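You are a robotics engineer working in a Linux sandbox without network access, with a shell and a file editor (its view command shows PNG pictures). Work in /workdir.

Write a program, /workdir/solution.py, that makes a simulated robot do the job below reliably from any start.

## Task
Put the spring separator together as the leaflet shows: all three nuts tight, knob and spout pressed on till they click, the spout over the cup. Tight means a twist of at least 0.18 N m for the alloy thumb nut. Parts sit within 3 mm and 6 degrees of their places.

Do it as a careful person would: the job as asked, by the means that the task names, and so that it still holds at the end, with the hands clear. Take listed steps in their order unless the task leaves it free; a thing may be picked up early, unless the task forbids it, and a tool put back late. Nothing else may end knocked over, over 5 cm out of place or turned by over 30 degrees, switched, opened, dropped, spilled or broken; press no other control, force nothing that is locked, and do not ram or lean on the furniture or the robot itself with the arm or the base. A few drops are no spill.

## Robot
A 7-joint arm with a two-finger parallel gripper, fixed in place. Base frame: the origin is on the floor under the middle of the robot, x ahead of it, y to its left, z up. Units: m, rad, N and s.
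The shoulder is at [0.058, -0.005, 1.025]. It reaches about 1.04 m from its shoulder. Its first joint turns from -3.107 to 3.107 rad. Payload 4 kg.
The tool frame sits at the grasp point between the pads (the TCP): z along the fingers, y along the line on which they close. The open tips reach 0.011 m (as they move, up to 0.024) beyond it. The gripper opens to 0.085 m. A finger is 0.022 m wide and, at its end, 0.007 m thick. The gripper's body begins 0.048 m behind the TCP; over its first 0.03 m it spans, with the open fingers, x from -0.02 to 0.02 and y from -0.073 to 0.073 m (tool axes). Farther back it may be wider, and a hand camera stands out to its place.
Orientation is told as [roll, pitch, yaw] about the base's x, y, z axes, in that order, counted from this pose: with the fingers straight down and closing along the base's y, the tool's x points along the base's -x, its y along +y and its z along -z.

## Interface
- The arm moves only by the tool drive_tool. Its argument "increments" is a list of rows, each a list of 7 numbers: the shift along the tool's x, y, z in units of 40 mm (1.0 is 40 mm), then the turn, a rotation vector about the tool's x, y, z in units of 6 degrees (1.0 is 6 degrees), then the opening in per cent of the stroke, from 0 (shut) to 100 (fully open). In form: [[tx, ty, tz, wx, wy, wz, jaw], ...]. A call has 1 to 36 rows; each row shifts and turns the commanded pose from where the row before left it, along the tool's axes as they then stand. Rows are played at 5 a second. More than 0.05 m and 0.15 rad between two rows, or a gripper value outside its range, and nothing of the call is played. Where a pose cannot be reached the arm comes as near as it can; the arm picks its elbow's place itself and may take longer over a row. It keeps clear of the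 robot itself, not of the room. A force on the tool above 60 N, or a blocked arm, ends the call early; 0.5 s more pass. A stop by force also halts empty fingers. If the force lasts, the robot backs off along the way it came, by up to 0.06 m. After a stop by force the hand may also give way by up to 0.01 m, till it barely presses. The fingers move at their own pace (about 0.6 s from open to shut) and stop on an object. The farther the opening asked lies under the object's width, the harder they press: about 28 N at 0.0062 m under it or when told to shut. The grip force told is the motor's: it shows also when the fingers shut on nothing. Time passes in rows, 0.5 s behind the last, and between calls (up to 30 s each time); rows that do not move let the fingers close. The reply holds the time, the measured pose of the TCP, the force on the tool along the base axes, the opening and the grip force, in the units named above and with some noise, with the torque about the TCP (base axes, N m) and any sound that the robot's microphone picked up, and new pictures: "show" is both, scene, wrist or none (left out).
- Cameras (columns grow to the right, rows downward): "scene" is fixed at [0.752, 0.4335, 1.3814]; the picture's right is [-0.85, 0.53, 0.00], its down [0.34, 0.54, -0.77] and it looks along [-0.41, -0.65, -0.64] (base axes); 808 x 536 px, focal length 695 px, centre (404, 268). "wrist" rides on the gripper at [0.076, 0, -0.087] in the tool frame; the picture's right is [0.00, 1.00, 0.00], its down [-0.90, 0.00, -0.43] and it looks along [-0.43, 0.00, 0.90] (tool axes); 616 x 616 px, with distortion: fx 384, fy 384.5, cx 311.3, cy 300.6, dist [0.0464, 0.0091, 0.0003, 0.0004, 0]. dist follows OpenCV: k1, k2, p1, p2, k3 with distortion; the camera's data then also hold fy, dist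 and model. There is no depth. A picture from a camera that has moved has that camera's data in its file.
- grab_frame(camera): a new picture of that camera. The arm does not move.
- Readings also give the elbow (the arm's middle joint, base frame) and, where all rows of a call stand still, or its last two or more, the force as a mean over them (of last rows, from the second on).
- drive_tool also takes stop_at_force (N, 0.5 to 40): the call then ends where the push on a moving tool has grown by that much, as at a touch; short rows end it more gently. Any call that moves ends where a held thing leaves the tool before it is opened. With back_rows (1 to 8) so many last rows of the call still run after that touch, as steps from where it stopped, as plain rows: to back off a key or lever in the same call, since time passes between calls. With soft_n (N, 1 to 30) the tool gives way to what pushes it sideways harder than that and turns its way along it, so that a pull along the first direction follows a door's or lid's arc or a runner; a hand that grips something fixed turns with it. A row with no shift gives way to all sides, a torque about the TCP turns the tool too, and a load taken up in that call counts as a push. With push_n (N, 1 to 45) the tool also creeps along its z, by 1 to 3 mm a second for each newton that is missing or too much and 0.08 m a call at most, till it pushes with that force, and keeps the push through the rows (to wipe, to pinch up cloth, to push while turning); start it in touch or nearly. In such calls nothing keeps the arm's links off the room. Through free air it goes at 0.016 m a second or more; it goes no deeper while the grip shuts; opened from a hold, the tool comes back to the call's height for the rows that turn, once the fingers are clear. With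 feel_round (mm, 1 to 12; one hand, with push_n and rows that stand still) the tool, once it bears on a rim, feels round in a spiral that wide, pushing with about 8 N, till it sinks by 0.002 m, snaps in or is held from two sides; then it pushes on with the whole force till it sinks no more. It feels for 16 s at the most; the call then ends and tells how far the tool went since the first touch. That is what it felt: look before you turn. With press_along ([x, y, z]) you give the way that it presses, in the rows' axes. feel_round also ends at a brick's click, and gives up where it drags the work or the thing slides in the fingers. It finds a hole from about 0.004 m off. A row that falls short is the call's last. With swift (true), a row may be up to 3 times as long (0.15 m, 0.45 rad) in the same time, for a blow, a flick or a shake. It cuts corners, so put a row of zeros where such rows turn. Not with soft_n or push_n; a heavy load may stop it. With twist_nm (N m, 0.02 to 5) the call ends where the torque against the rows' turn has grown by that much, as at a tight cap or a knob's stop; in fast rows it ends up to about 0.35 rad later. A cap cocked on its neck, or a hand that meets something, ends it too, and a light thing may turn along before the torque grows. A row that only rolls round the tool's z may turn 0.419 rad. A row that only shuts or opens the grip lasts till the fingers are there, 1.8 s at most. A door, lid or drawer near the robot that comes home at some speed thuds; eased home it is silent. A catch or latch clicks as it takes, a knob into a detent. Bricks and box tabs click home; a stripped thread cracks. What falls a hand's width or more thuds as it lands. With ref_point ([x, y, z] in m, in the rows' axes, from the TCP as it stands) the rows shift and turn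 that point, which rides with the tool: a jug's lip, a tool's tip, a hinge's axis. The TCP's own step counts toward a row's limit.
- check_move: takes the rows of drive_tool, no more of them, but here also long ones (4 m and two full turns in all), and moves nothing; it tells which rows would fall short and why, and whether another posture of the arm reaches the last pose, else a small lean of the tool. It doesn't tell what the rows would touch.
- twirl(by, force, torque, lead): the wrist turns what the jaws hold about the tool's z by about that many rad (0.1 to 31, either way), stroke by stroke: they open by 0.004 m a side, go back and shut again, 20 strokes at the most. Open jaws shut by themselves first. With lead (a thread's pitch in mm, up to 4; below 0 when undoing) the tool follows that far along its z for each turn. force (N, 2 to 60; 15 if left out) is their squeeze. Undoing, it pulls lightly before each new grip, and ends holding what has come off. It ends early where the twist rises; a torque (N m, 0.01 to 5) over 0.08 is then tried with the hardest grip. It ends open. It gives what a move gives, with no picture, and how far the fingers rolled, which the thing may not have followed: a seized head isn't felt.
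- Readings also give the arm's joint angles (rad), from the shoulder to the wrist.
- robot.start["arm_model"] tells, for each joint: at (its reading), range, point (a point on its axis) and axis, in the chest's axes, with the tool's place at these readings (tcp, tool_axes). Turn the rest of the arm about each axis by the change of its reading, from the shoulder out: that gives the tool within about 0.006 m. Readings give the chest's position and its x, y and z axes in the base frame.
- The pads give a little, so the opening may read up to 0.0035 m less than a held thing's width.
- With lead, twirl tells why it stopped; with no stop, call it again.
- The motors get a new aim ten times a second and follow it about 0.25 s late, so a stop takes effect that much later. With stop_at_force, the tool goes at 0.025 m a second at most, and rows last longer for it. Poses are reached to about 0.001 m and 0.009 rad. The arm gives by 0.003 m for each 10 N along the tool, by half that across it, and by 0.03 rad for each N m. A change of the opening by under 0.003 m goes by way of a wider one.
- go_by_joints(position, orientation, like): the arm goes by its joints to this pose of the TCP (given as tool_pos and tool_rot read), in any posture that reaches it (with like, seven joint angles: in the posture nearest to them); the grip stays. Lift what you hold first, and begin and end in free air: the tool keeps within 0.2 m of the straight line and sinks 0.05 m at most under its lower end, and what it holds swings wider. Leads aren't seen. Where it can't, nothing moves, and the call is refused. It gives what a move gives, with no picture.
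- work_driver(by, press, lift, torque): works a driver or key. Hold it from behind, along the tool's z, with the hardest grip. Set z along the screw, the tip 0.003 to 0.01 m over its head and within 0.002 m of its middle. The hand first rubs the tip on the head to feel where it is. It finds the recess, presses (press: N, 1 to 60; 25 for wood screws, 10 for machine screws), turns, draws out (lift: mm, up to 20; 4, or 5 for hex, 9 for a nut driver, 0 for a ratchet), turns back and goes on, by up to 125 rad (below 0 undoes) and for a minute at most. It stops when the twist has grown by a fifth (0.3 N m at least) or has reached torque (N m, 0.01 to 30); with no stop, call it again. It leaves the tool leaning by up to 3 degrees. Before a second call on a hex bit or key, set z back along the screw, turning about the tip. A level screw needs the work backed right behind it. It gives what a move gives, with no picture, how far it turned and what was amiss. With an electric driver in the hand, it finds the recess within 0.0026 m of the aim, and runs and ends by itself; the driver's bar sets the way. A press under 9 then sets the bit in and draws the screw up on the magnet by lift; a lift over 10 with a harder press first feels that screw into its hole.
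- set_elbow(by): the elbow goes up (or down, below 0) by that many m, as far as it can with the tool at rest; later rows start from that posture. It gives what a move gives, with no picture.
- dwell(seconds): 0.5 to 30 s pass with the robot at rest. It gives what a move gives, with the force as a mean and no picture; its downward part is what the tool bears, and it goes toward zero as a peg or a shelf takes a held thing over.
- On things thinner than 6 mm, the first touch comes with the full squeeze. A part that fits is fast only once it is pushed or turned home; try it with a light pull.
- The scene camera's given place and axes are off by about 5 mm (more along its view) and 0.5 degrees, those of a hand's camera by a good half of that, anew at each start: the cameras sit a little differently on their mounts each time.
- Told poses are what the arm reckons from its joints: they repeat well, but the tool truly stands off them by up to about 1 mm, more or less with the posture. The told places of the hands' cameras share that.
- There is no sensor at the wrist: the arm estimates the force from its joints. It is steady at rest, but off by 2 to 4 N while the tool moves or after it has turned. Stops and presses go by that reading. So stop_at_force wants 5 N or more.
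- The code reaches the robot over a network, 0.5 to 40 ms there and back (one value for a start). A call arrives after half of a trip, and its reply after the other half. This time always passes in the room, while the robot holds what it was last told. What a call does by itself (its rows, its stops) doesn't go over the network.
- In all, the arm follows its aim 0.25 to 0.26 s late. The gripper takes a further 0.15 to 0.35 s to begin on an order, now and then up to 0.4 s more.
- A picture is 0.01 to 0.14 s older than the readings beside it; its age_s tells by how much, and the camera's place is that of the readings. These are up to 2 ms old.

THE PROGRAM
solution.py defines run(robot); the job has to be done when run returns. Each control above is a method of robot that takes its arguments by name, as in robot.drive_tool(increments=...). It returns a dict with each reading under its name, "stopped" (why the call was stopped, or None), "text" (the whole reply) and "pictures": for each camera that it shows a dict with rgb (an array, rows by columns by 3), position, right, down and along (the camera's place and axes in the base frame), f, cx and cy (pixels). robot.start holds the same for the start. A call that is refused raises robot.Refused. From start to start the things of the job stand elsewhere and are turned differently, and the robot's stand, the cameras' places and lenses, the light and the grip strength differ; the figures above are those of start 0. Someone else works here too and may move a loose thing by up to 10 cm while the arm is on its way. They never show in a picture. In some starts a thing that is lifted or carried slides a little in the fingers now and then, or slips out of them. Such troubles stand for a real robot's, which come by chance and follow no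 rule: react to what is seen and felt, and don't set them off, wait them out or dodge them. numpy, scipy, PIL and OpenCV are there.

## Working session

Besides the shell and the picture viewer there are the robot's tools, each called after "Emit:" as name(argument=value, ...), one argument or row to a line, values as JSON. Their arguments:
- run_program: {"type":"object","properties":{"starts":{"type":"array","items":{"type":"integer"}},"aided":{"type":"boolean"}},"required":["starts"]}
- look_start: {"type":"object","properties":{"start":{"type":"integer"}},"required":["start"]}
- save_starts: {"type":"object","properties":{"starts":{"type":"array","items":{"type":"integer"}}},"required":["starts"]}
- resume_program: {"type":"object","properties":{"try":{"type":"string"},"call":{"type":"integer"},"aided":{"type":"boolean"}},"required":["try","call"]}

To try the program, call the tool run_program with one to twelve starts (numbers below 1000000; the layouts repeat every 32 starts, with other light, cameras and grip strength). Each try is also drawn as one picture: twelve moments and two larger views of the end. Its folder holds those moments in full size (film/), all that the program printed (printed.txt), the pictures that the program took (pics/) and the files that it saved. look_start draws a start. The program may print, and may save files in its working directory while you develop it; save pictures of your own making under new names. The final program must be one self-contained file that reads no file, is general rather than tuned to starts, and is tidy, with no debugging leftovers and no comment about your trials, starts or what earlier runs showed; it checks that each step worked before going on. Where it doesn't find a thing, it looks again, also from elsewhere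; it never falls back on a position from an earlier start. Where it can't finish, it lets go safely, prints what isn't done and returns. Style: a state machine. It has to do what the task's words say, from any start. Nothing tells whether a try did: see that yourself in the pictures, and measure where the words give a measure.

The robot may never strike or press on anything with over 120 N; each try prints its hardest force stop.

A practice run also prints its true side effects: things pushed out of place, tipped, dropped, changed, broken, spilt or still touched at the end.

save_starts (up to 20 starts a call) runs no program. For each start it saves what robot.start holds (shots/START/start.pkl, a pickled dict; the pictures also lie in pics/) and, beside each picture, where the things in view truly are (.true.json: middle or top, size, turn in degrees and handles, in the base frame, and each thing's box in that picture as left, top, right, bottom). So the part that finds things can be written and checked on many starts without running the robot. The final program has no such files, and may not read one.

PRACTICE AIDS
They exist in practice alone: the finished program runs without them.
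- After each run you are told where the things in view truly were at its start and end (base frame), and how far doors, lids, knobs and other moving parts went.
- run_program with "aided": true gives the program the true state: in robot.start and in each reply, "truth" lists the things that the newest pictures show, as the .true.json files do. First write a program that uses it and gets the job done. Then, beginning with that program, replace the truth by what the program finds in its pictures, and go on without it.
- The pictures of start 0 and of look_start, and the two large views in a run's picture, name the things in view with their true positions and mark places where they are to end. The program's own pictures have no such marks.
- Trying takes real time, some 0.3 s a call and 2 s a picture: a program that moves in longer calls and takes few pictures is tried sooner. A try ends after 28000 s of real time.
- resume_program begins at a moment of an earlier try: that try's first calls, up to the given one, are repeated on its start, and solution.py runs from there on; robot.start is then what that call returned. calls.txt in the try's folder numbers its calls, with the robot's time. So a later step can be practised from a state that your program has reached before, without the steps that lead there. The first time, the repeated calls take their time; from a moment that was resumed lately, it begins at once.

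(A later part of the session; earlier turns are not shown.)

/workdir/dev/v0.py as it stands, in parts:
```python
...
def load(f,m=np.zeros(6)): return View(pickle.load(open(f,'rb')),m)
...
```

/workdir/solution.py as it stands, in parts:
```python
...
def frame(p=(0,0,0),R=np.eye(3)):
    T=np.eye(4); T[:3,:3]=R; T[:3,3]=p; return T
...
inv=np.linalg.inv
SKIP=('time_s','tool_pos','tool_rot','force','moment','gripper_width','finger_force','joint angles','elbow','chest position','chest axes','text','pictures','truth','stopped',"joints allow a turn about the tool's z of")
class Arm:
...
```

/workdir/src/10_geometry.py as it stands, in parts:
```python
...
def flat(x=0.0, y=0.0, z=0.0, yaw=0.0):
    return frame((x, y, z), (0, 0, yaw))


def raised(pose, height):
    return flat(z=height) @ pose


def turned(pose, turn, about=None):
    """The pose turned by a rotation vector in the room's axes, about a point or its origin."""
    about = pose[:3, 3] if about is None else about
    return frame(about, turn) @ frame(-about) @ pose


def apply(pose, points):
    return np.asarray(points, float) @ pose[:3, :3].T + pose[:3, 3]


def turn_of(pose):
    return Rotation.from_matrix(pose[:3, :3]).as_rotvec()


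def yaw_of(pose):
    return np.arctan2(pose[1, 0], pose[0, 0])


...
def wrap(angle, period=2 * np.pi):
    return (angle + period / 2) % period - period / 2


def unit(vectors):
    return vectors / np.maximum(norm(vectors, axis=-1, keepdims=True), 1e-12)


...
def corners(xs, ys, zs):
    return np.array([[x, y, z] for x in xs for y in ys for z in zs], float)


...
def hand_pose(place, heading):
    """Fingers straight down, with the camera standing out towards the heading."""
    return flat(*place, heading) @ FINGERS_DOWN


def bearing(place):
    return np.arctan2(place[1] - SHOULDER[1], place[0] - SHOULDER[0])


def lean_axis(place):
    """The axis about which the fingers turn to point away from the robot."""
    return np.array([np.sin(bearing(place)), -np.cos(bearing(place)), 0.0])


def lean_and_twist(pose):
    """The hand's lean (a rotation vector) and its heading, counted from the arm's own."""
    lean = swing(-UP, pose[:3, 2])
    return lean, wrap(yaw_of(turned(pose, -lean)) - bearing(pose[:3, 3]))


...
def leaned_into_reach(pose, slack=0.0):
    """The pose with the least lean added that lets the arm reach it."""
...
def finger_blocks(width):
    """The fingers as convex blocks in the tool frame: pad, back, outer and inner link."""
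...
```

View /workdir/dev/a.png

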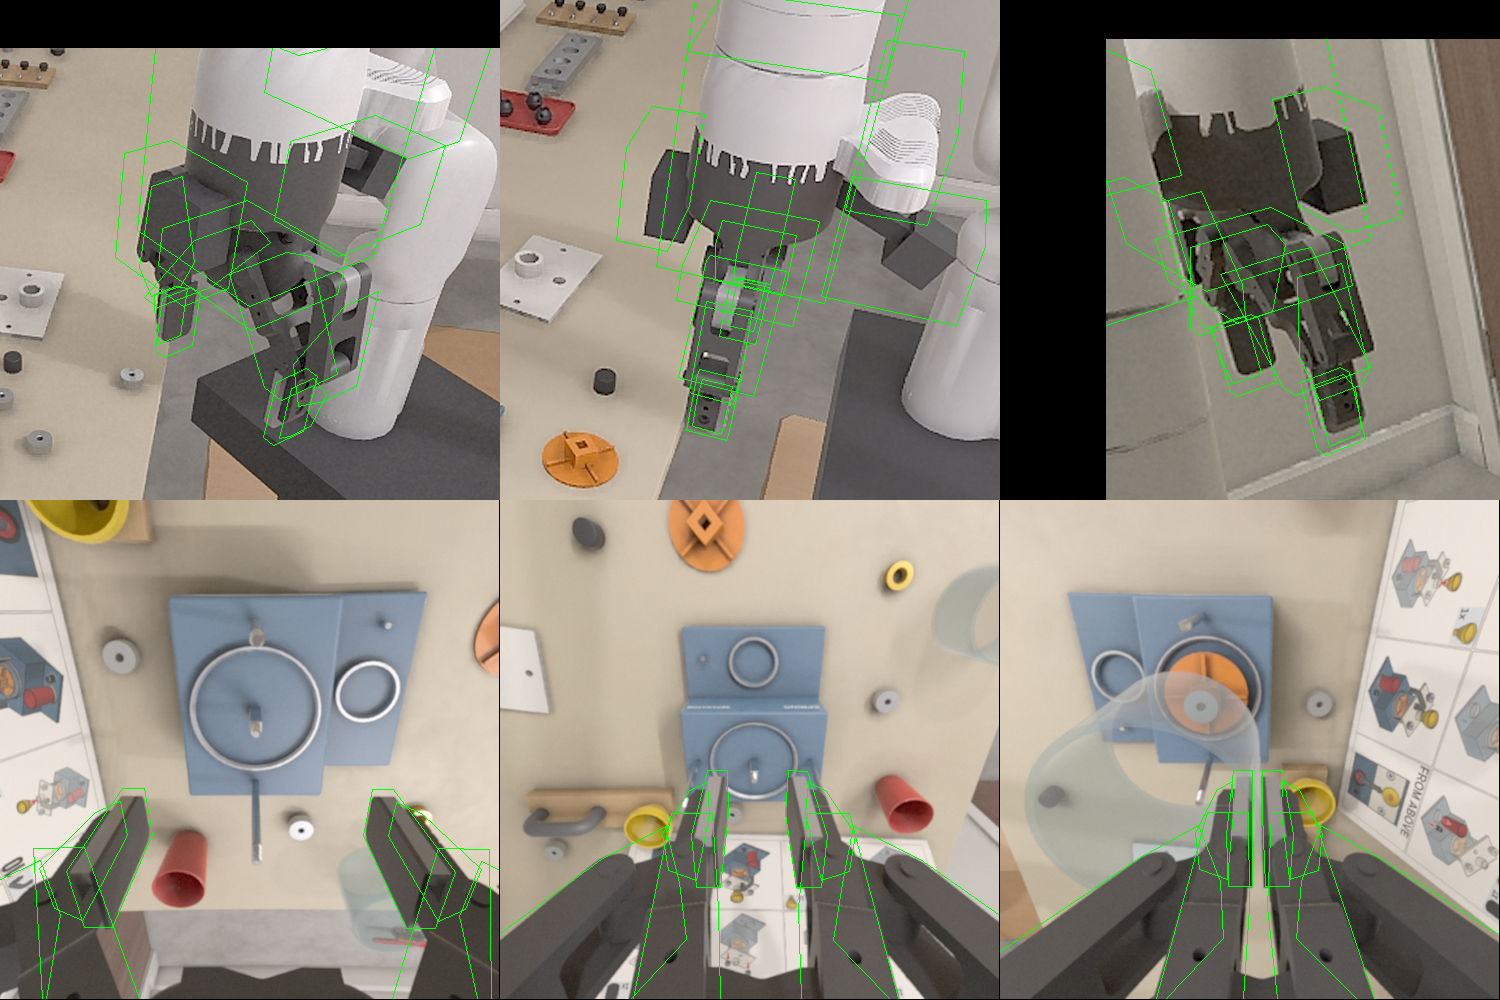

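```bash
cd /workdir; cat > src/20_shapes.py <<'E'


# ---------------------------------------------------------------------------- the shapes of the kit
# An outline is an array of rows (point, tangent), given here in mm in the thing's own frame.

def ring(radius, z, x=0.0, y=0.0, count=48):
    """A level circle; one of negative radius runs clockwise."""
    angle = np.arange(count) * 2 * np.pi / count
    out = np.c_[np.cos(angle), np.sin(angle), 0 * angle]
    return np.c_[(abs(radius) * out + (x, y, z)) * MM, np.sign(radius) * np.cross(UP, out)]


def line(start, end, count=20):
    points = np.linspace(start, end, count + 2)[1:-1] * MM
    return np.c_[points, np.tile(unit(points[-1] - points[0]), (count, 1))]


def rectangle(x0, x1, half, z, count=20):
    ends = [(x0, -half, z), (x1, -half, z), (x1, half, z), (x0, half, z)]
    return np.vstack([line(ends[i - 1], ends[i], count) for i in range(4)])


def facing(outline, eye):
    """Which points of a level outline have their outer side towards the eye."""
    return np.sum(np.cross(outline[:, 3:], UP) * (eye - outline[:, :3]), axis=1) > 0


def base_outline(eye):
    """The edges of the base that the eye sees, each with the blue on its left."""
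    plate = rectangle(-130.0, -60.0, 74.85, 12.2)
    rims = np.vstack([rectangle(-54.5, 54.5, 74.7, 61.5), plate[plate[:, 0] < -0.061]])
    rims = rims[~facing(rims, eye) & (np.abs(rims[:, 0] + 0.0545) > 1e-4)]
    edges = np.vstack([rims, ring(41.8, 68.7, count=60), ring(-46.65, 68.7, count=60),
                       ring(22.95, 20.5, -95.1, count=40), ring(-26.4, 20.5, -95.1, count=40)])
    sight = eye - edges[:, :3]
    over_block = edges[:, 0] + sight[:, 0] * (0.063 - edges[:, 2]) / sight[:, 2] > -0.058
    return edges[(edges[:, 2] > 0.05) | ~over_block]


BASE_BLOCKS = [corners((-55, 55), (-75, 75), (0, 62)) * MM,
               corners((-130, -55), (-75, 75), (0, 12)) * MM]
BASE_MIDDLE = flat(x=-0.0375)
E
cat > src/30_vision.py <<'E'


# ---------------------------------------------------------------------------- vision

def sample(image, pixels):
    """The image's values at these pixels, zero outside it."""
    spots = np.clip(pixels, -9, 9999).astype(np.float32)
    spots = spots.reshape(spots.shape[0] if spots.ndim > 1 else 1, -1, 2)
    values = cv2.remap(image, spots, None, cv2.INTER_LINEAR)
    return values.reshape(pixels.shape[:-1] + image.shape[2:])


class View:
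    """One picture with its camera. `clear` is 1 where no finger stands in the way."""

    def __init__(self, picture, camera, tool=None, width=None):
        self.rgb = np.asarray(picture["rgb"], np.float32)
        self.camera, self.tool = camera, tool
        self.lens = np.array([[picture["f"], 0, picture["cx"]],
                              [0, picture.get("fy", picture["f"]), picture["cy"]], [0, 0, 1.0]])
        self.distortion = np.array(picture.get("dist", np.zeros(5)), float)
        self.clear = np.zeros(self.rgb.shape[:2], np.float32)
        self.clear[3:-3, 3:-3] = 1
        if tool is not None:
            blocks = finger_blocks(width) + HAND_BLOCKS[:1]
            self.clear *= 1 - self.silhouette([apply(tool, block) for block in blocks])

    @classmethod
    def fixed(cls, picture):
        camera = frame(picture["position"])
        camera[:3, :3] = np.column_stack([picture[axis] for axis in ("right", "down", "along")])
        return cls(picture, camera)

    @property
    def eye(self):
        return self.camera[:3, 3]

    def project(self, points):
        local = (np.asarray(points) - self.eye) @ self.camera[:3, :3]
        depth = np.maximum(local[..., 2], 0.01)
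        x, y = np.clip(local[..., 0] / depth, -4, 4), np.clip(local[..., 1] / depth, -4, 4)
        k1, k2, p1, p2, k3 = self.distortion
        r2 = x * x + y * y
        gain = 1 + r2 * (k1 + r2 * (k2 + r2 * k3))
        bent = np.stack([x * gain + 2 * p1 * x * y + p2 * (r2 + 2 * x * x),
                         y * gain + 2 * p2 * x * y + p1 * (r2 + 2 * y * y)], axis=-1)
        return bent * np.diag(self.lens)[:2] + self.lens[:2, 2]

    def on_level(self, pixel, z):
        """Where the ray of a pixel meets the level z."""
        x, y = cv2.undistortPoints(np.array([[pixel]], float), self.lens, self.distortion)[0, 0]
        ray = self.camera[:3, :3] @ (x, y, 1.0)
        return self.eye + ray * (z - self.eye[2]) / min(ray[2], -0.05)

    def silhouette(self, blocks):
        mask = np.zeros(self.rgb.shape[:2], np.float32)
        for block in blocks:
            cv2.fillConvexPoly(mask, cv2.convexHull(self.project(block).round().astype(np.int32)), 1)
        return mask

    def trace(self, outline, pose):
        """The pixels of an outline, and there the directions along it and to its right."""
        pixels = self.project(apply(pose, outline[:, :3]))
        along = unit(self.project(apply(pose, outline[:, :3] + 1e-4 * outline[:, 3:])) - pixels)
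        return pixels, along, np.c_[-along[:, 1], along[:, 0]]

    def edges(self, image, outline, pose, reach, least):
        """The sharpest edge within reach of each outline point: its pixel, normal and validity.

        An image of one channel must fall towards the outline's right; in others any change counts.
        """
        pixels, along, across = self.trace(outline, pose)
        shifts = np.arange(-reach - 1, reach + 1.01, 0.25)
        spots = (pixels[:, None, None] + shifts[:, None, None] * across[:, None, None]
                 + np.arange(-2, 3)[:, None] * along[:, None, None])
        profile = sample(image, spots).mean(axis=2)
        fall = profile[:, :-8] - profile[:, 8:]
        fall = norm(fall, axis=2) if image.ndim == 3 else fall
        peak = fall.argmax(axis=1)
        inner = np.clip(peak, 1, fall.shape[1] - 2)
        before, top, after = (fall[np.arange(len(peak)), inner + k] for k in (-1, 0, 1))
        fraction = 0.5 * (before - after) / np.minimum(before - 2 * top + after, -1e-6)
        shift = shifts[inner + 4] + 0.25 * np.clip(fraction, -1, 1)
        valid = (peak == inner) & (top > least) & (sample(self.clear, pixels) > 0.99)
        return pixels + shift[:, None] * across, across, valid


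def misfit(view, outline, pose, edges):
    """How many pixels each found edge lies off the outline."""
    pixels, across, valid = edges
    return np.sum((view.project(apply(pose, outline[:, :3])) - pixels) * across, axis=1)[valid]


def solve(residuals, count):
    return least_squares(residuals, np.zeros(count), x_scale=MM, loss="soft_l1", f_scale=0.3,
                         max_nfev=25).x


def blueness(view):
    return view.rgb[..., 2] - view.rgb[..., 0]


def base_guesses(view):
    """Poses at which the base's silhouette covers a blue patch, the best first."""
    red, green, blue = np.moveaxis(cv2.blur(view.rgb, (3, 3)) + 4, 2, 0)
    mask = ((blue > 1.3 * red) & (green > 1.12 * red) & (view.clear > 0)).astype(np.uint8)
    mask = cv2.morphologyEx(mask, cv2.MORPH_CLOSE, np.ones((7, 7), np.uint8))
    _, labels, stats, middles = cv2.connectedComponentsWithStats(mask)
    guesses = []
    for label in 1 + np.argsort(-stats[1:, cv2.CC_STAT_AREA])[:3]:
        patch, spot = labels == label, view.on_level(middles[label], TABLE + 0.04)
        if patch.sum() < 1200 or norm(spot[:2]) > 1.1:
            continue
        for yaw in np.arange(0, 2 * np.pi, np.pi / 60):
            pose = flat(spot[0], spot[1], TABLE, yaw) @ inv(BASE_MIDDLE)
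            for _ in range(3):
                drawn = view.silhouette([apply(pose, block) for block in BASE_BLOCKS]) * view.clear
                sums = cv2.moments(drawn)
                middle = np.array([sums["m10"], sums["m01"]]) / max(sums["m00"], 1)
                pose = frame(spot - view.on_level(middle, spot[2])) @ pose
            shared = drawn[patch].sum()
            guesses.append((shared / (drawn.sum() + patch.sum() - shared), pose))
    return [pose for overlap, pose in sorted(guesses, key=lambda g: -g[0]) if overlap > 0.4]


def fit_base(views, pose, mount=None, reaches=(6, 3, 2)):
    """Fits the base to its edges; with a mount, also the wrist camera's place on the hand.

    Gives the base's pose, the mount, and the share of the visible edges that agree with them.
    """
    def place_cameras(change):
        for view in views:
            view.camera = view.tool @ mount @ frame(change[:3], change[3:])

    def residuals(change):
        if mount is not None:
            place_cameras(change[3:])
        moved = pose @ flat(change[0], change[1], 0, change[2])
        return np.concatenate([misfit(view, outline, moved, edges) for view, outline, edges
                               in zip(views, outlines, found)] + [change / 0.02])

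    for reach in reaches:
        outlines = [base_outline(apply(inv(pose), view.eye)) for view in views]
        found = [view.edges(blueness(view), outline, pose, reach, 8)
                 for view, outline in zip(views, outlines)]
        best = solve(residuals, 3 if mount is None else 9)
        agreeing = np.sum(np.abs(residuals(best)[:-len(best)]) < 1.2)
        pose = pose @ flat(best[0], best[1], 0, best[2])
        if mount is not None:
            mount = mount @ frame(best[3:6], best[6:])
    visible = sum(sample(view.clear, view.trace(outline, pose)[0]).sum()
                  for view, outline in zip(views, outlines))
    return pose, mount, agreeing / max(visible, 100)
E
cat > src/40_arm.py <<'E'


# ---------------------------------------------------------------------------- the arm

class Trouble(Exception):
    """A step did not go as it should."""


class Arm:
    """Moves the tool by poses. `pose` is the measured one, `aim` the commanded one."""

    def __init__(self, robot):
        self.robot = robot
        self.mount = CAMERA_MOUNT
        self.sounds = []
        self.read(robot.start)
        self.aim = self.pose
        self.jaw = min(self.width, STROKE)

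    def read(self, reply):
        self.reply = reply
        turn = Rotation.from_euler("xyz", reply["tool_rot"]).as_rotvec()
        self.pose = frame(reply["tool_pos"], turn) @ hand_pose((0, 0, 0), np.pi)
        self.width = reply["gripper_width"]
        self.sounds += [sound for sound in ("click", "thud", "crack") if sound in reply["text"]]
        return reply["stopped"]

    def look(self):
        picture = self.robot.grab_frame(camera="wrist")["pictures"]["wrist"]
        return View(picture, self.pose @ self.mount, self.pose, self.width)

    def look_from_outside(self):
        return View.fixed(self.robot.grab_frame(camera="scene")["pictures"]["scene"])

    def follow(self, poses, **options):
        """Drives through the poses, one row each. Gives the reason of a stop, or None."""
        for first in range(0, len(poses), 36):
            rows = []
            for pose in poses[first:first + 36]:
                step, self.aim = inv(self.aim) @ pose, pose
                rows.append(np.r_[step[:3, 3] / 0.04, np.degrees(turn_of(step)) / 6,
                                  100 * min(self.jaw / STROKE, 1)].tolist())
            stop = self.read(self.robot.drive_tool(increments=rows, **options))
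            if stop or "push_n" in options:
                self.aim = self.pose
                return stop
        return None

    @staticmethod
    def path(start, goal, stride):
        """Poses on the line to the goal. The wrist turns the way that its joint allows, and
        the hand leans where the arm would not reach otherwise."""
        (lean0, twist0), (lean1, twist1) = lean_and_twist(start), lean_and_twist(goal)
        shift = goal[:3, 3] - start[:3, 3]
        sweep = abs(wrap(bearing(goal[:3, 3]) - bearing(start[:3, 3])))
        turn = abs(twist1 - twist0) + norm(lean1 - lean0) + sweep
        count = int(np.ceil(max(norm(shift) / stride, turn / 0.13, 1) - 1e-6))
        while True:
            poses = [start]
            for part in np.arange(1, count + 1) / count:
                place = start[:3, 3] + part * shift
                upright = hand_pose(place, bearing(place) + twist0 + part * (twist1 - twist0))
                poses.append(leaned_into_reach(turned(upright, lean0 + part * (lean1 - lean0)), 0.004))
            turns = [norm(turn_of(inv(a) @ b)) for a, b in zip(poses, poses[1:])]
            if max(turns) < 0.145 or count > 100:
                return poses[1:]
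            count += 2

    def move(self, *goals, stride=0.035, rest=1):
        """Goes through free air by way of the goals."""
        poses = [self.aim]
        for goal in goals:
            poses += self.path(poses[-1], goal, stride)
        stop = self.follow(poses[1:] + poses[-1:] * rest)
        for _ in range(3):
            miss = inv(poses[-1]) @ self.pose
            if norm(miss[:3, 3]) < 0.002 and norm(turn_of(miss)) < 0.015:
                return
            if stop and "force" in stop:
                break
            self.follow([self.aim] * 3)
            if norm((inv(self.aim) @ self.pose - np.eye(4))[:3] * (0.1, 0.1, 0.1, 1)) > 0.002:
                self.aim = self.pose
            stop = self.follow(self.path(self.aim, poses[-1], stride) + poses[-1:])
        raise Trouble(f"the arm did not reach its goal ({stop})")

    def grip(self, opening):
        self.jaw = opening
        self.follow([self.aim] * 2)

    def jump(self, goal):
        """Goes by the joints to the goal, with the elbow straight up over the arm's line."""
        place, (_, twist) = goal[:3, 3], lean_and_twist(goal)
        turn = Rotation.from_matrix((goal @ inv(hand_pose((0, 0, 0), np.pi)))[:3, :3])
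        like = [float(bearing(place)), 0.5, 0.0, 1.3, 0.0, 1.3, float(twist)]
        self.read(self.robot.go_by_joints(position=place.tolist(), like=like,
                                          orientation=turn.as_euler("xyz").tolist()))
        self.aim = goal if norm(self.pose[:3, 3] - place) < 0.002 else self.pose
E
cat > dev/log.py <<'E'


# ---- development only
import pickle as _pk, time as _tm
np.set_printoptions(precision=4, suppress=True, linewidth=200)
_LOG = []; _N = [0]; _TRUTH = {}
_SKIP=('time_s','tool_pos','tool_rot','force','moment','gripper_width','finger_force','joint angles','elbow','chest position','chest axes','text','pictures','truth','stopped',"joints allow a turn about the tool's z of",'mean force','taken')
class _Robot:
    def __init__(s, r):
        s.r = r; s.start = r.start; s.Refused = r.Refused; s.f = open('trace.txt', 'w'); s.t0 = _tm.time(); s.truth = r.start.get('truth')
    def __getattr__(s, name):
        def call(**k):
            _N[0] += 1
            opts = {a: (len(b) if a == 'increments' else b) for a, b in k.items() if a not in ('like', 'position', 'orientation', 'press_along')}
            try: l = getattr(s.r, name)(**k)
            except s.r.Refused as e:
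                print(_N[0], name, opts, 'REFUSED', e, file=s.f, flush=True); _N[0] -= 1; raise
            s.truth = l.get('truth'); s.last = l
            if 'tool_pos' in l:
                s.pos = l['tool_pos']
                near = [(t['name'].split()[-1], t['centre'], t['yaw'], t['tilt']) for t in s.truth or [] if 'centre' in t and 'base' not in t['name'] and 'holder' not in t['name'] and norm((np.array(t['centre']) - s.pos + [0, 0, 0.025]) * [1, 1, 2]) < 0.05]
                print(_N[0], name[:5], *[f'{a[:4]}={b}' for a, b in opts.items()], 't', l['time_s'], l['tool_pos'], l['tool_rot'], 'F', l['force'], 'w', l['gripper_width'], l['finger_force'], 'q', [round(q, 2) for q in l['joint angles'][2:]], (l['stopped'] or '')[:110],
                      {a: b for a, b in l.items() if a not in _SKIP and not a.startswith('stopped')} or '', near or '', file=s.f, flush=True)
            else: print(_N[0], name, opts, 'view', len(_LOG), 'real', round(_tm.time() - s.t0), file=s.f, flush=True)
            return l
        return call
_look = Arm.look
def _look2(self):
    v = _look(self); pic = {k: b for k, b in self.robot.last['pictures']['wrist'].items() if k != 'rgb'}
    _LOG.append(dict(n=_N[0], pic=pic, tool=self.pose, width=self.width, mount=self.mount, truth=self.robot.truth, tag=getattr(self, 'tag', '')))
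    _pk.dump(_LOG, open('views.pkl', 'wb')); return v
Arm.look = _look2
E
cat > dev/collect.py <<'E'

def watch(spot, height, twist=0.0, lean=0.3):
    heading = bearing(spot) + twist
    pose = turned(hand_pose(spot, heading), lean * lean_axis(spot))
    sight = (pose @ CAMERA_MOUNT)[:3, :3] @ (0, -0.25, 1.0)
    eye = spot + sight * height / sight[2]
    return frame(eye - (pose @ CAMERA_MOUNT)[:3, 3]) @ pose

def run(robot):
    robot = _Robot(robot); arm = Arm(robot); t0 = _tm.time()
    base = base_guesses(View.fixed(robot.start['pictures']['scene']))[0]
    print('scene', base[:2, 3], yaw_of(base), _tm.time() - t0)
    arm.jump(watch(apply(base, [-0.04, 0, 0]), 0.42)); arm.follow([arm.aim]); arm.tag = 'survey'
    v = arm.look(); views = [v]
    fits = [fit_base([v], g, reaches=(8, 5, 3)) for g in base_guesses(v)[:3]]
    base, _, q = max(fits, key=lambda f: f[2]); print('wrist', base[:2, 3], yaw_of(base), [round(f[2], 2) for f in fits])
    things = {}
    for x, y in ((-0.18, 0.17), (0.05, 0.17), (0.05, -0.25), (-0.18, -0.25)):
        arm.move(watch(apply(base, [x, y, 0]), 0.44), rest=2); views.append(arm.look())
        for t in robot.truth or []: things[t['name'], tuple(np.round(t['centre'], 1))] = t
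    arm.tag = 'cal'; cal = []
    for k, tw in enumerate((-2.3, -0.8, 0.8, 2.3)):
        p = apply(base, [-0.02, 0, 0.185]); T = hand_pose(p, bearing(p) + tw)
        arm.move(*([raised(T, 0.05)] if k == 0 else []), T, rest=2); cal.append(arm.look())
    base, arm.mount, q = fit_base(cal + views[:1], base, arm.mount, (12, 8, 5, 3, 2))
    d = inv(CAMERA_MOUNT) @ arm.mount
    print('cal', base[:2, 3], yaw_of(base), q, d[:3, 3] * 1000, turn_of(d) * 1000)
    print([(np.round((fit_base([v], base)[0] - base)[:2, 3] * 1000, 2).tolist()) for v in cal + views])
    if not CLOSE: return
    arm.jaw = 0.06; arm.move(raised(arm.aim, 0.02)); rng = np.random.default_rng(int(base[0, 3] * 1e6))
    ts = [t for t in things.values() if any(n in t['name'] for n in ('brass collar', 'orange rotor', 'clear drum', 'drum cover', 'inlet funnel', 'catch cup', 'alloy thumb', 'outlet spout', 'speed knob')) and norm(np.array(t['centre'][:2]) - base[:2, 3]) < 0.55]
    ts.sort(key=lambda t: np.arctan2(*(np.array(t['centre'][:2]) - base[:2, 3]))); tw = 2.0
    for t in ts:
        p = np.array([*t['centre'][:2], t['foot_top_z'][1] + 0.065]); loc = apply(inv(base), p)
        if abs(loc[1]) < 0.17 and -0.14 < loc[0]: p[2] = 0.89
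        p[2] = max(p[2], 0.83); tw = np.clip(tw + rng.uniform(-0.7, 0.7), 1.3 if loc[0] > 0.05 else -2.5, 2.6)
        T = hand_pose(p, bearing(p) + tw); arm.tag = t['name']
        try: arm.move(raised(arm.aim, max(0, 0.92 - arm.aim[2, 3])), raised(T, 0.92 - p[2]), T, rest=2, stride=0.045)
        except Trouble as e: print(t['name'], e)
        arm.look()
    print('real', _tm.time() - t0)
E
cat src/[1-4]*.py dev/log.py dev/collect.py > solution.py; echo "CLOSE=True" >> solution.py
cat > dev/t_base.py <<'E'
import sys; sys.path.insert(0,'/workdir')
from solution import *
import pickle,time
for s in range(32):
    d=pickle.load(open(f'/workdir/shots/{s}/start.pkl','rb')); t=time.time()
    g=base_guesses(View.fixed(d['pictures']['scene']))
    print(s,(g[0]@BASE_MIDDLE)[:2,3].round(3),round(np.degrees(yaw_of(g[0]))),round(time.time()-t,1),end=' | ' if s%4<3 else '\n')
E
python3 dev/t_base.py
```

```text
0 [ 0.512 -0.199] -42 0.3 | 1 [0.555 0.236] 3 0.2 | 2 [0.657 0.204] 3 0.2 | Traceback (most recent call last):
  File "/workdir/dev/t_base.py", line 7, in <module>
    print(s,(g[0]@BASE_MIDDLE)[:2,3].round(3),round(np.degrees(yaw_of(g[0]))),round(time.time()-t,1),end=' | ' if s%4<3 else '\n')
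             ~^^^
IndexError: list index out of range
```

```bash
cd /workdir; ls; ls src dev runs; cat src/10_geometry.py src/20_shapes.py
```

```text
dev
pics
runs
shots
solution.py
src
start0
dev:
a.png
b.png
ba0.py
ba1.py
c1.py
collect.py
l.py
lib0.py
lib1.py
log.py
m1.py
m2.py
mont.py
ov.py
ov0.png
ov1.png
ov2.png
ov3.png
t_base.py
t_hand.py
v0.py

runs:
002_start1
004_start1
005_start1
006_start1
007_start1
008_start1

src:
10_geometry.py
20_shapes.py
30_vision.py
40_arm.py
"""Puts the spring separator together in the order of its leaflet.

The file holds, in this order: frames, the shapes of the kit, vision, the arm, and the job,
which is a state machine. Lengths are in m, angles in rad, poses are 4 x 4 matrices.
"""
from dataclasses import dataclass
from enum import Enum, auto

import cv2
import numpy as np
from numpy.linalg import inv, norm
from scipy.optimize import least_squares
from scipy.spatial.transform import Rotation

MM = 0.001
TABLE = 0.73
UP = np.array([0.0, 0.0, 1.0])


# ---------------------------------------------------------------------------- frames

def frame(place=(0, 0, 0), turn=(0, 0, 0)):
    """The pose with this place and this rotation vector."""
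    pose = np.eye(4)
    pose[:3, :3] = cv2.Rodrigues(np.array(turn, float))[0]
    pose[:3, 3] = place
    return pose


def flat(x=0.0, y=0.0, z=0.0, yaw=0.0):
    return frame((x, y, z), (0, 0, yaw))


def raised(pose, height):
    return flat(z=height) @ pose


def turned(pose, turn, about=None):
    """The pose turned by a rotation vector in the room's axes, about a point or its origin."""
    about = pose[:3, 3] if about is None else about
    return frame(about, turn) @ frame(-about) @ pose


def apply(pose, points):
    return np.asarray(points, float) @ pose[:3, :3].T + pose[:3, 3]


def turn_of(pose):
    return Rotation.from_matrix(pose[:3, :3]).as_rotvec()


def yaw_of(pose):
    return np.arctan2(pose[1, 0], pose[0, 0])


def gap(a, b):
    """The level distance between two poses."""
    return norm(a[:2, 3] - b[:2, 3])


def wrap(angle, period=2 * np.pi):
    return (angle + period / 2) % period - period / 2


def unit(vectors):
    return vectors / np.maximum(norm(vectors, axis=-1, keepdims=True), 1e-12)


def swing(a, b):
    """The shortest rotation vector that takes direction a to direction b."""
    axis = np.cross(a, b)
    return unit(axis) * np.arctan2(norm(axis), np.dot(a, b))


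def corners(xs, ys, zs):
    return np.array([[x, y, z] for x in xs for y in ys for z in zs], float)


# ---------------------------------------------------------------------------- the robot's build

SHOULDER = np.array([0.06, 0.0, 1.025])
WRIST_TO_TCP = 0.3095
WRIST_REACH = (0.255, 0.727)
STROKE = 0.085
FINGERS_DOWN = frame(turn=(np.pi, 0, 0))
CAMERA_MOUNT = frame((0.0763, 0, -0.0867), (0, -0.4445, 0)) @ flat(yaw=np.pi / 2)


def hand_pose(place, heading):
    """Fingers straight down, with the camera standing out towards the heading."""
    return flat(*place, heading) @ FINGERS_DOWN


def bearing(place):
    return np.arctan2(place[1] - SHOULDER[1], place[0] - SHOULDER[0])


def lean_axis(place):
    """The axis about which the fingers turn to point away from the robot."""
    return np.array([np.sin(bearing(place)), -np.cos(bearing(place)), 0.0])


def lean_and_twist(pose):
    """The hand's lean (a rotation vector) and its heading, counted from the arm's own."""
    lean = swing(-UP, pose[:3, 2])
    return lean, wrap(yaw_of(turned(pose, -lean)) - bearing(pose[:3, 3]))


def in_reach(pose, slack=0.0):
    span = norm(pose[:3, 3] - WRIST_TO_TCP * pose[:3, 2] - SHOULDER)
    return WRIST_REACH[0] - slack <= span <= WRIST_REACH[1] + slack


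def leaned_into_reach(pose, slack=0.0):
    """The pose with the least lean added that lets the arm reach it."""
    for size in np.arange(0, 1.2, 0.01):
        for angle in (size, -size):
            leaned = turned(pose, angle * lean_axis(pose[:3, 3]))
            if in_reach(leaned, slack):
                return leaned
    return pose


def tip_depth(width):
    """How far the finger tips stand beyond the TCP at this opening."""
    return np.sqrt(0.0575 ** 2 - (width / 2 - 0.0057) ** 2) - 0.033


def finger_blocks(width):
    """The fingers as convex blocks in the tool frame: pad, back, outer and inner link."""
    y, z = width / 2 / MM, tip_depth(width) / MM
    outlines = (
        (11, [(y, z), (y + 8, z), (y + 8, z - 38), (y, z - 38)]),
        (8, [(y + 8, z - 4), (y + 14, z - 10), (y + 18, z - 34), (y + 8, z - 38)]),
        (11, [(y + 17, z - 34), (y + 31, z - 47), (70, -66), (70, -90), (y + 8, z - 55)]),
        (20, [(y + 1, z - 39), (y + 13, z - 39), (22, -82), (6, -76)]))
    return [np.array([[x, side * a, b] for x in (-half, half) for a, b in outline]) * MM
            for half, outline in outlines for side in (1, -1)]


HAND_BLOCKS = [corners(*spans) * MM for spans in (
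    ((-30, 30), (-36, 36), (-85, -63)),
    ((-42, 42), (-42, 42), (-200, -85)),
    ((-42, 42), (-42, 42), (-330, -200)),
    ((-68, -40), (-26, 26), (-140, -85)),
    ((40, 104), (-23, 23), (-122, -76)),
    ((40, 75), (-47, 47), (-185, -140)))]


# ---------------------------------------------------------------------------- the shapes of the kit
# An outline is an array of rows (point, tangent), given here in mm in the thing's own frame.

def ring(radius, z, x=0.0, y=0.0, count=48):
    """A level circle; one of negative radius runs clockwise."""
    angle = np.arange(count) * 2 * np.pi / count
    out = np.c_[np.cos(angle), np.sin(angle), 0 * angle]
    return np.c_[(abs(radius) * out + (x, y, z)) * MM, np.sign(radius) * np.cross(UP, out)]


def line(start, end, count=20):
    points = np.linspace(start, end, count + 2)[1:-1] * MM
    return np.c_[points, np.tile(unit(points[-1] - points[0]), (count, 1))]


def rectangle(x0, x1, half, z, count=20):
    ends = [(x0, -half, z), (x1, -half, z), (x1, half, z), (x0, half, z)]
    return np.vstack([line(ends[i - 1], ends[i], count) for i in range(4)])


def facing(outline, eye):
    """Which points of a level outline have their outer side towards the eye."""
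    return np.sum(np.cross(outline[:, 3:], UP) * (eye - outline[:, :3]), axis=1) > 0


def base_outline(eye):
    """The edges of the base that the eye sees, each with the blue on its left."""
    plate = rectangle(-130.0, -60.0, 74.85, 12.2)
    rims = np.vstack([rectangle(-54.5, 54.5, 74.7, 61.5), plate[plate[:, 0] < -0.061]])
    rims = rims[~facing(rims, eye) & (np.abs(rims[:, 0] + 0.0545) > 1e-4)]
    edges = np.vstack([rims, ring(41.8, 68.7, count=60), ring(-46.65, 68.7, count=60),
                       ring(22.95, 20.5, -95.1, count=40), ring(-26.4, 20.5, -95.1, count=40)])
    sight = eye - edges[:, :3]
    over_block = edges[:, 0] + sight[:, 0] * (0.063 - edges[:, 2]) / sight[:, 2] > -0.058
    return edges[(edges[:, 2] > 0.05) | ~over_block]


BASE_BLOCKS = [corners((-55, 55), (-75, 75), (0, 62)) * MM,
               corners((-130, -55), (-75, 75), (0, 12)) * MM]
BASE_MIDDLE = flat(x=-0.0375)
```

```bash
cd /workdir; cat src/30_vision.py src/40_arm.py
```

```text
# ---------------------------------------------------------------------------- vision

def sample(image, pixels):
    """The image's values at these pixels, zero outside it."""
    spots = np.clip(pixels, -9, 9999).astype(np.float32)
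    spots = spots.reshape(spots.shape[0] if spots.ndim > 1 else 1, -1, 2)
    values = cv2.remap(image, spots, None, cv2.INTER_LINEAR)
    return values.reshape(pixels.shape[:-1] + image.shape[2:])


class View:
    """One picture with its camera. `clear` is 1 where no finger stands in the way."""

    def __init__(self, picture, camera, tool=None, width=None):
        self.rgb = np.asarray(picture["rgb"], np.float32)
        self.camera, self.tool = camera, tool
        self.lens = np.array([[picture["f"], 0, picture["cx"]],
                              [0, picture.get("fy", picture["f"]), picture["cy"]], [0, 0, 1.0]])
        self.distortion = np.array(picture.get("dist", np.zeros(5)), float)
        self.clear = np.zeros(self.rgb.shape[:2], np.float32)
        self.clear[3:-3, 3:-3] = 1
        if tool is not None:
            blocks = finger_blocks(width) + HAND_BLOCKS[:1]
            self.clear *= 1 - self.silhouette([apply(tool, block) for block in blocks])

    @classmethod
    def fixed(cls, picture):
        camera = frame(picture["position"])
        camera[:3, :3] = np.column_stack([picture[axis] for axis in ("right", "down", "along")])
        return cls(picture, camera)

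    @property
    def eye(self):
        return self.camera[:3, 3]

    def project(self, points):
        local = (np.asarray(points) - self.eye) @ self.camera[:3, :3]
        depth = np.maximum(local[..., 2], 0.01)
        x, y = np.clip(local[..., 0] / depth, -4, 4), np.clip(local[..., 1] / depth, -4, 4)
        k1, k2, p1, p2, k3 = self.distortion
        r2 = x * x + y * y
        gain = 1 + r2 * (k1 + r2 * (k2 + r2 * k3))
        bent = np.stack([x * gain + 2 * p1 * x * y + p2 * (r2 + 2 * x * x),
                         y * gain + 2 * p2 * x * y + p1 * (r2 + 2 * y * y)], axis=-1)
        return bent * np.diag(self.lens)[:2] + self.lens[:2, 2]

    def on_level(self, pixel, z):
        """Where the ray of a pixel meets the level z."""
        x, y = cv2.undistortPoints(np.array([[pixel]], float), self.lens, self.distortion)[0, 0]
        ray = self.camera[:3, :3] @ (x, y, 1.0)
        return self.eye + ray * (z - self.eye[2]) / min(ray[2], -0.05)

    def silhouette(self, blocks):
        mask = np.zeros(self.rgb.shape[:2], np.float32)
        for block in blocks:
            cv2.fillConvexPoly(mask, cv2.convexHull(self.project(block).round().astype(np.int32)), 1)
        return mask

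    def trace(self, outline, pose):
        """The pixels of an outline, and there the directions along it and to its right."""
        pixels = self.project(apply(pose, outline[:, :3]))
        along = unit(self.project(apply(pose, outline[:, :3] + 1e-4 * outline[:, 3:])) - pixels)
        return pixels, along, np.c_[-along[:, 1], along[:, 0]]

    def edges(self, image, outline, pose, reach, least):
        """The sharpest edge within reach of each outline point: its pixel, normal and validity.

        An image of one channel must fall towards the outline's right; in others any change counts.
        """
        pixels, along, across = self.trace(outline, pose)
        shifts = np.arange(-reach - 1, reach + 1.01, 0.25)
        spots = (pixels[:, None, None] + shifts[:, None, None] * across[:, None, None]
                 + np.arange(-2, 3)[:, None] * along[:, None, None])
        profile = sample(image, spots).mean(axis=2)
        fall = profile[:, :-8] - profile[:, 8:]
        fall = norm(fall, axis=2) if image.ndim == 3 else fall
        peak = fall.argmax(axis=1)
        inner = np.clip(peak, 1, fall.shape[1] - 2)
        before, top, after = (fall[np.arange(len(peak)), inner + k] for k in (-1, 0, 1))
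        fraction = 0.5 * (before - after) / np.minimum(before - 2 * top + after, -1e-6)
        shift = shifts[inner + 4] + 0.25 * np.clip(fraction, -1, 1)
        valid = (peak == inner) & (top > least) & (sample(self.clear, pixels) > 0.99)
        return pixels + shift[:, None] * across, across, valid


def misfit(view, outline, pose, edges):
    """How many pixels each found edge lies off the outline."""
    pixels, across, valid = edges
    return np.sum((view.project(apply(pose, outline[:, :3])) - pixels) * across, axis=1)[valid]


def solve(residuals, count):
    return least_squares(residuals, np.zeros(count), x_scale=MM, loss="soft_l1", f_scale=0.3,
                         max_nfev=25).x


def blueness(view):
    return view.rgb[..., 2] - view.rgb[..., 0]


def base_guesses(view):
    """Poses at which the base's silhouette covers a blue patch, the best first."""
    red, green, blue = np.moveaxis(cv2.blur(view.rgb, (3, 3)) + 4, 2, 0)
    mask = ((blue > 1.3 * red) & (green > 1.12 * red) & (view.clear > 0)).astype(np.uint8)
    mask = cv2.morphologyEx(mask, cv2.MORPH_CLOSE, np.ones((7, 7), np.uint8))
    _, labels, stats, middles = cv2.connectedComponentsWithStats(mask)
    guesses = []
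    for label in 1 + np.argsort(-stats[1:, cv2.CC_STAT_AREA])[:3]:
        patch, spot = labels == label, view.on_level(middles[label], TABLE + 0.04)
        if patch.sum() < 1200 or norm(spot[:2]) > 1.1:
            continue
        for yaw in np.arange(0, 2 * np.pi, np.pi / 60):
            pose = flat(spot[0], spot[1], TABLE, yaw) @ inv(BASE_MIDDLE)
            for _ in range(3):
                drawn = view.silhouette([apply(pose, block) for block in BASE_BLOCKS]) * view.clear
                sums = cv2.moments(drawn)
                middle = np.array([sums["m10"], sums["m01"]]) / max(sums["m00"], 1)
                pose = frame(spot - view.on_level(middle, spot[2])) @ pose
            shared = drawn[patch].sum()
            guesses.append((shared / (drawn.sum() + patch.sum() - shared), pose))
    return [pose for overlap, pose in sorted(guesses, key=lambda g: -g[0]) if overlap > 0.4]


def fit_base(views, pose, mount=None, reaches=(6, 3, 2)):
    """Fits the base to its edges; with a mount, also the wrist camera's place on the hand.

    Gives the base's pose, the mount, and the share of the visible edges that agree with them.
    """
    def place_cameras(change):
        for view in views:
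            view.camera = view.tool @ mount @ frame(change[:3], change[3:])

    def residuals(change):
        if mount is not None:
            place_cameras(change[3:])
        moved = pose @ flat(change[0], change[1], 0, change[2])
        return np.concatenate([misfit(view, outline, moved, edges) for view, outline, edges
                               in zip(views, outlines, found)] + [change / 0.02])

    for reach in reaches:
        outlines = [base_outline(apply(inv(pose), view.eye)) for view in views]
        found = [view.edges(blueness(view), outline, pose, reach, 8)
                 for view, outline in zip(views, outlines)]
        best = solve(residuals, 3 if mount is None else 9)
        agreeing = np.sum(np.abs(residuals(best)[:-len(best)]) < 1.2)
        pose = pose @ flat(best[0], best[1], 0, best[2])
        if mount is not None:
            mount = mount @ frame(best[3:6], best[6:])
    visible = sum(sample(view.clear, view.trace(outline, pose)[0]).sum()
                  for view, outline in zip(views, outlines))
    return pose, mount, agreeing / max(visible, 100)


# ---------------------------------------------------------------------------- the arm

class Trouble(Exception):
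    """A step did not go as it should."""


class Arm:
    """Moves the tool by poses. `pose` is the measured one, `aim` the commanded one."""

    def __init__(self, robot):
        self.robot = robot
        self.mount = CAMERA_MOUNT
        self.sounds = []
        self.read(robot.start)
        self.aim = self.pose
        self.jaw = min(self.width, STROKE)

    def read(self, reply):
        self.reply = reply
        turn = Rotation.from_euler("xyz", reply["tool_rot"]).as_rotvec()
        self.pose = frame(reply["tool_pos"], turn) @ hand_pose((0, 0, 0), np.pi)
        self.width = reply["gripper_width"]
        self.sounds += [sound for sound in ("click", "thud", "crack") if sound in reply["text"]]
        return reply["stopped"]

    def look(self):
        picture = self.robot.grab_frame(camera="wrist")["pictures"]["wrist"]
        return View(picture, self.pose @ self.mount, self.pose, self.width)

    def look_from_outside(self):
        return View.fixed(self.robot.grab_frame(camera="scene")["pictures"]["scene"])

    def follow(self, poses, **options):
        """Drives through the poses, one row each. Gives the reason of a stop, or None."""
        for first in range(0, len(poses), 36):
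            rows = []
            for pose in poses[first:first + 36]:
                step, self.aim = inv(self.aim) @ pose, pose
                rows.append(np.r_[step[:3, 3] / 0.04, np.degrees(turn_of(step)) / 6,
                                  100 * min(self.jaw / STROKE, 1)].tolist())
            stop = self.read(self.robot.drive_tool(increments=rows, **options))
            if stop or "push_n" in options:
                self.aim = self.pose
                return stop
        return None

    @staticmethod
    def path(start, goal, stride):
        """Poses on the line to the goal. The wrist turns the way that its joint allows, and
        the hand leans where the arm would not reach otherwise."""
        (lean0, twist0), (lean1, twist1) = lean_and_twist(start), lean_and_twist(goal)
        shift = goal[:3, 3] - start[:3, 3]
        sweep = abs(wrap(bearing(goal[:3, 3]) - bearing(start[:3, 3])))
        turn = abs(twist1 - twist0) + norm(lean1 - lean0) + sweep
        count = int(np.ceil(max(norm(shift) / stride, turn / 0.13, 1) - 1e-6))
        while True:
            poses = [start]
            for part in np.arange(1, count + 1) / count:
                place = start[:3, 3] + part * shift
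                upright = hand_pose(place, bearing(place) + twist0 + part * (twist1 - twist0))
                poses.append(leaned_into_reach(turned(upright, lean0 + part * (lean1 - lean0)), 0.004))
            turns = [norm(turn_of(inv(a) @ b)) for a, b in zip(poses, poses[1:])]
            if max(turns) < 0.145 or count > 100:
                return poses[1:]
            count += 2

    def move(self, *goals, stride=0.035, rest=1):
        """Goes through free air by way of the goals."""
        poses = [self.aim]
        for goal in goals:
            poses += self.path(poses[-1], goal, stride)
        stop = self.follow(poses[1:] + poses[-1:] * rest)
        for _ in range(3):
            miss = inv(poses[-1]) @ self.pose
            if norm(miss[:3, 3]) < 0.002 and norm(turn_of(miss)) < 0.015:
                return
            if stop and "force" in stop:
                break
            self.follow([self.aim] * 3)
            if norm((inv(self.aim) @ self.pose - np.eye(4))[:3] * (0.1, 0.1, 0.1, 1)) > 0.002:
                self.aim = self.pose
            stop = self.follow(self.path(self.aim, poses[-1], stride) + poses[-1:])
        raise Trouble(f"the arm did not reach its goal ({stop})")

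    def grip(self, opening):
        self.jaw = opening
        self.follow([self.aim] * 2)

    def jump(self, goal):
        """Goes by the joints to the goal, with the elbow straight up over the arm's line."""
        place, (_, twist) = goal[:3, 3], lean_and_twist(goal)
        turn = Rotation.from_matrix((goal @ inv(hand_pose((0, 0, 0), np.pi)))[:3, :3])
        like = [float(bearing(place)), 0.5, 0.0, 1.3, 0.0, 1.3, float(twist)]
        self.read(self.robot.go_by_joints(position=place.tolist(), like=like,
                                          orientation=turn.as_euler("xyz").tolist()))
        self.aim = goal if norm(self.pose[:3, 3] - place) < 0.002 else self.pose
```

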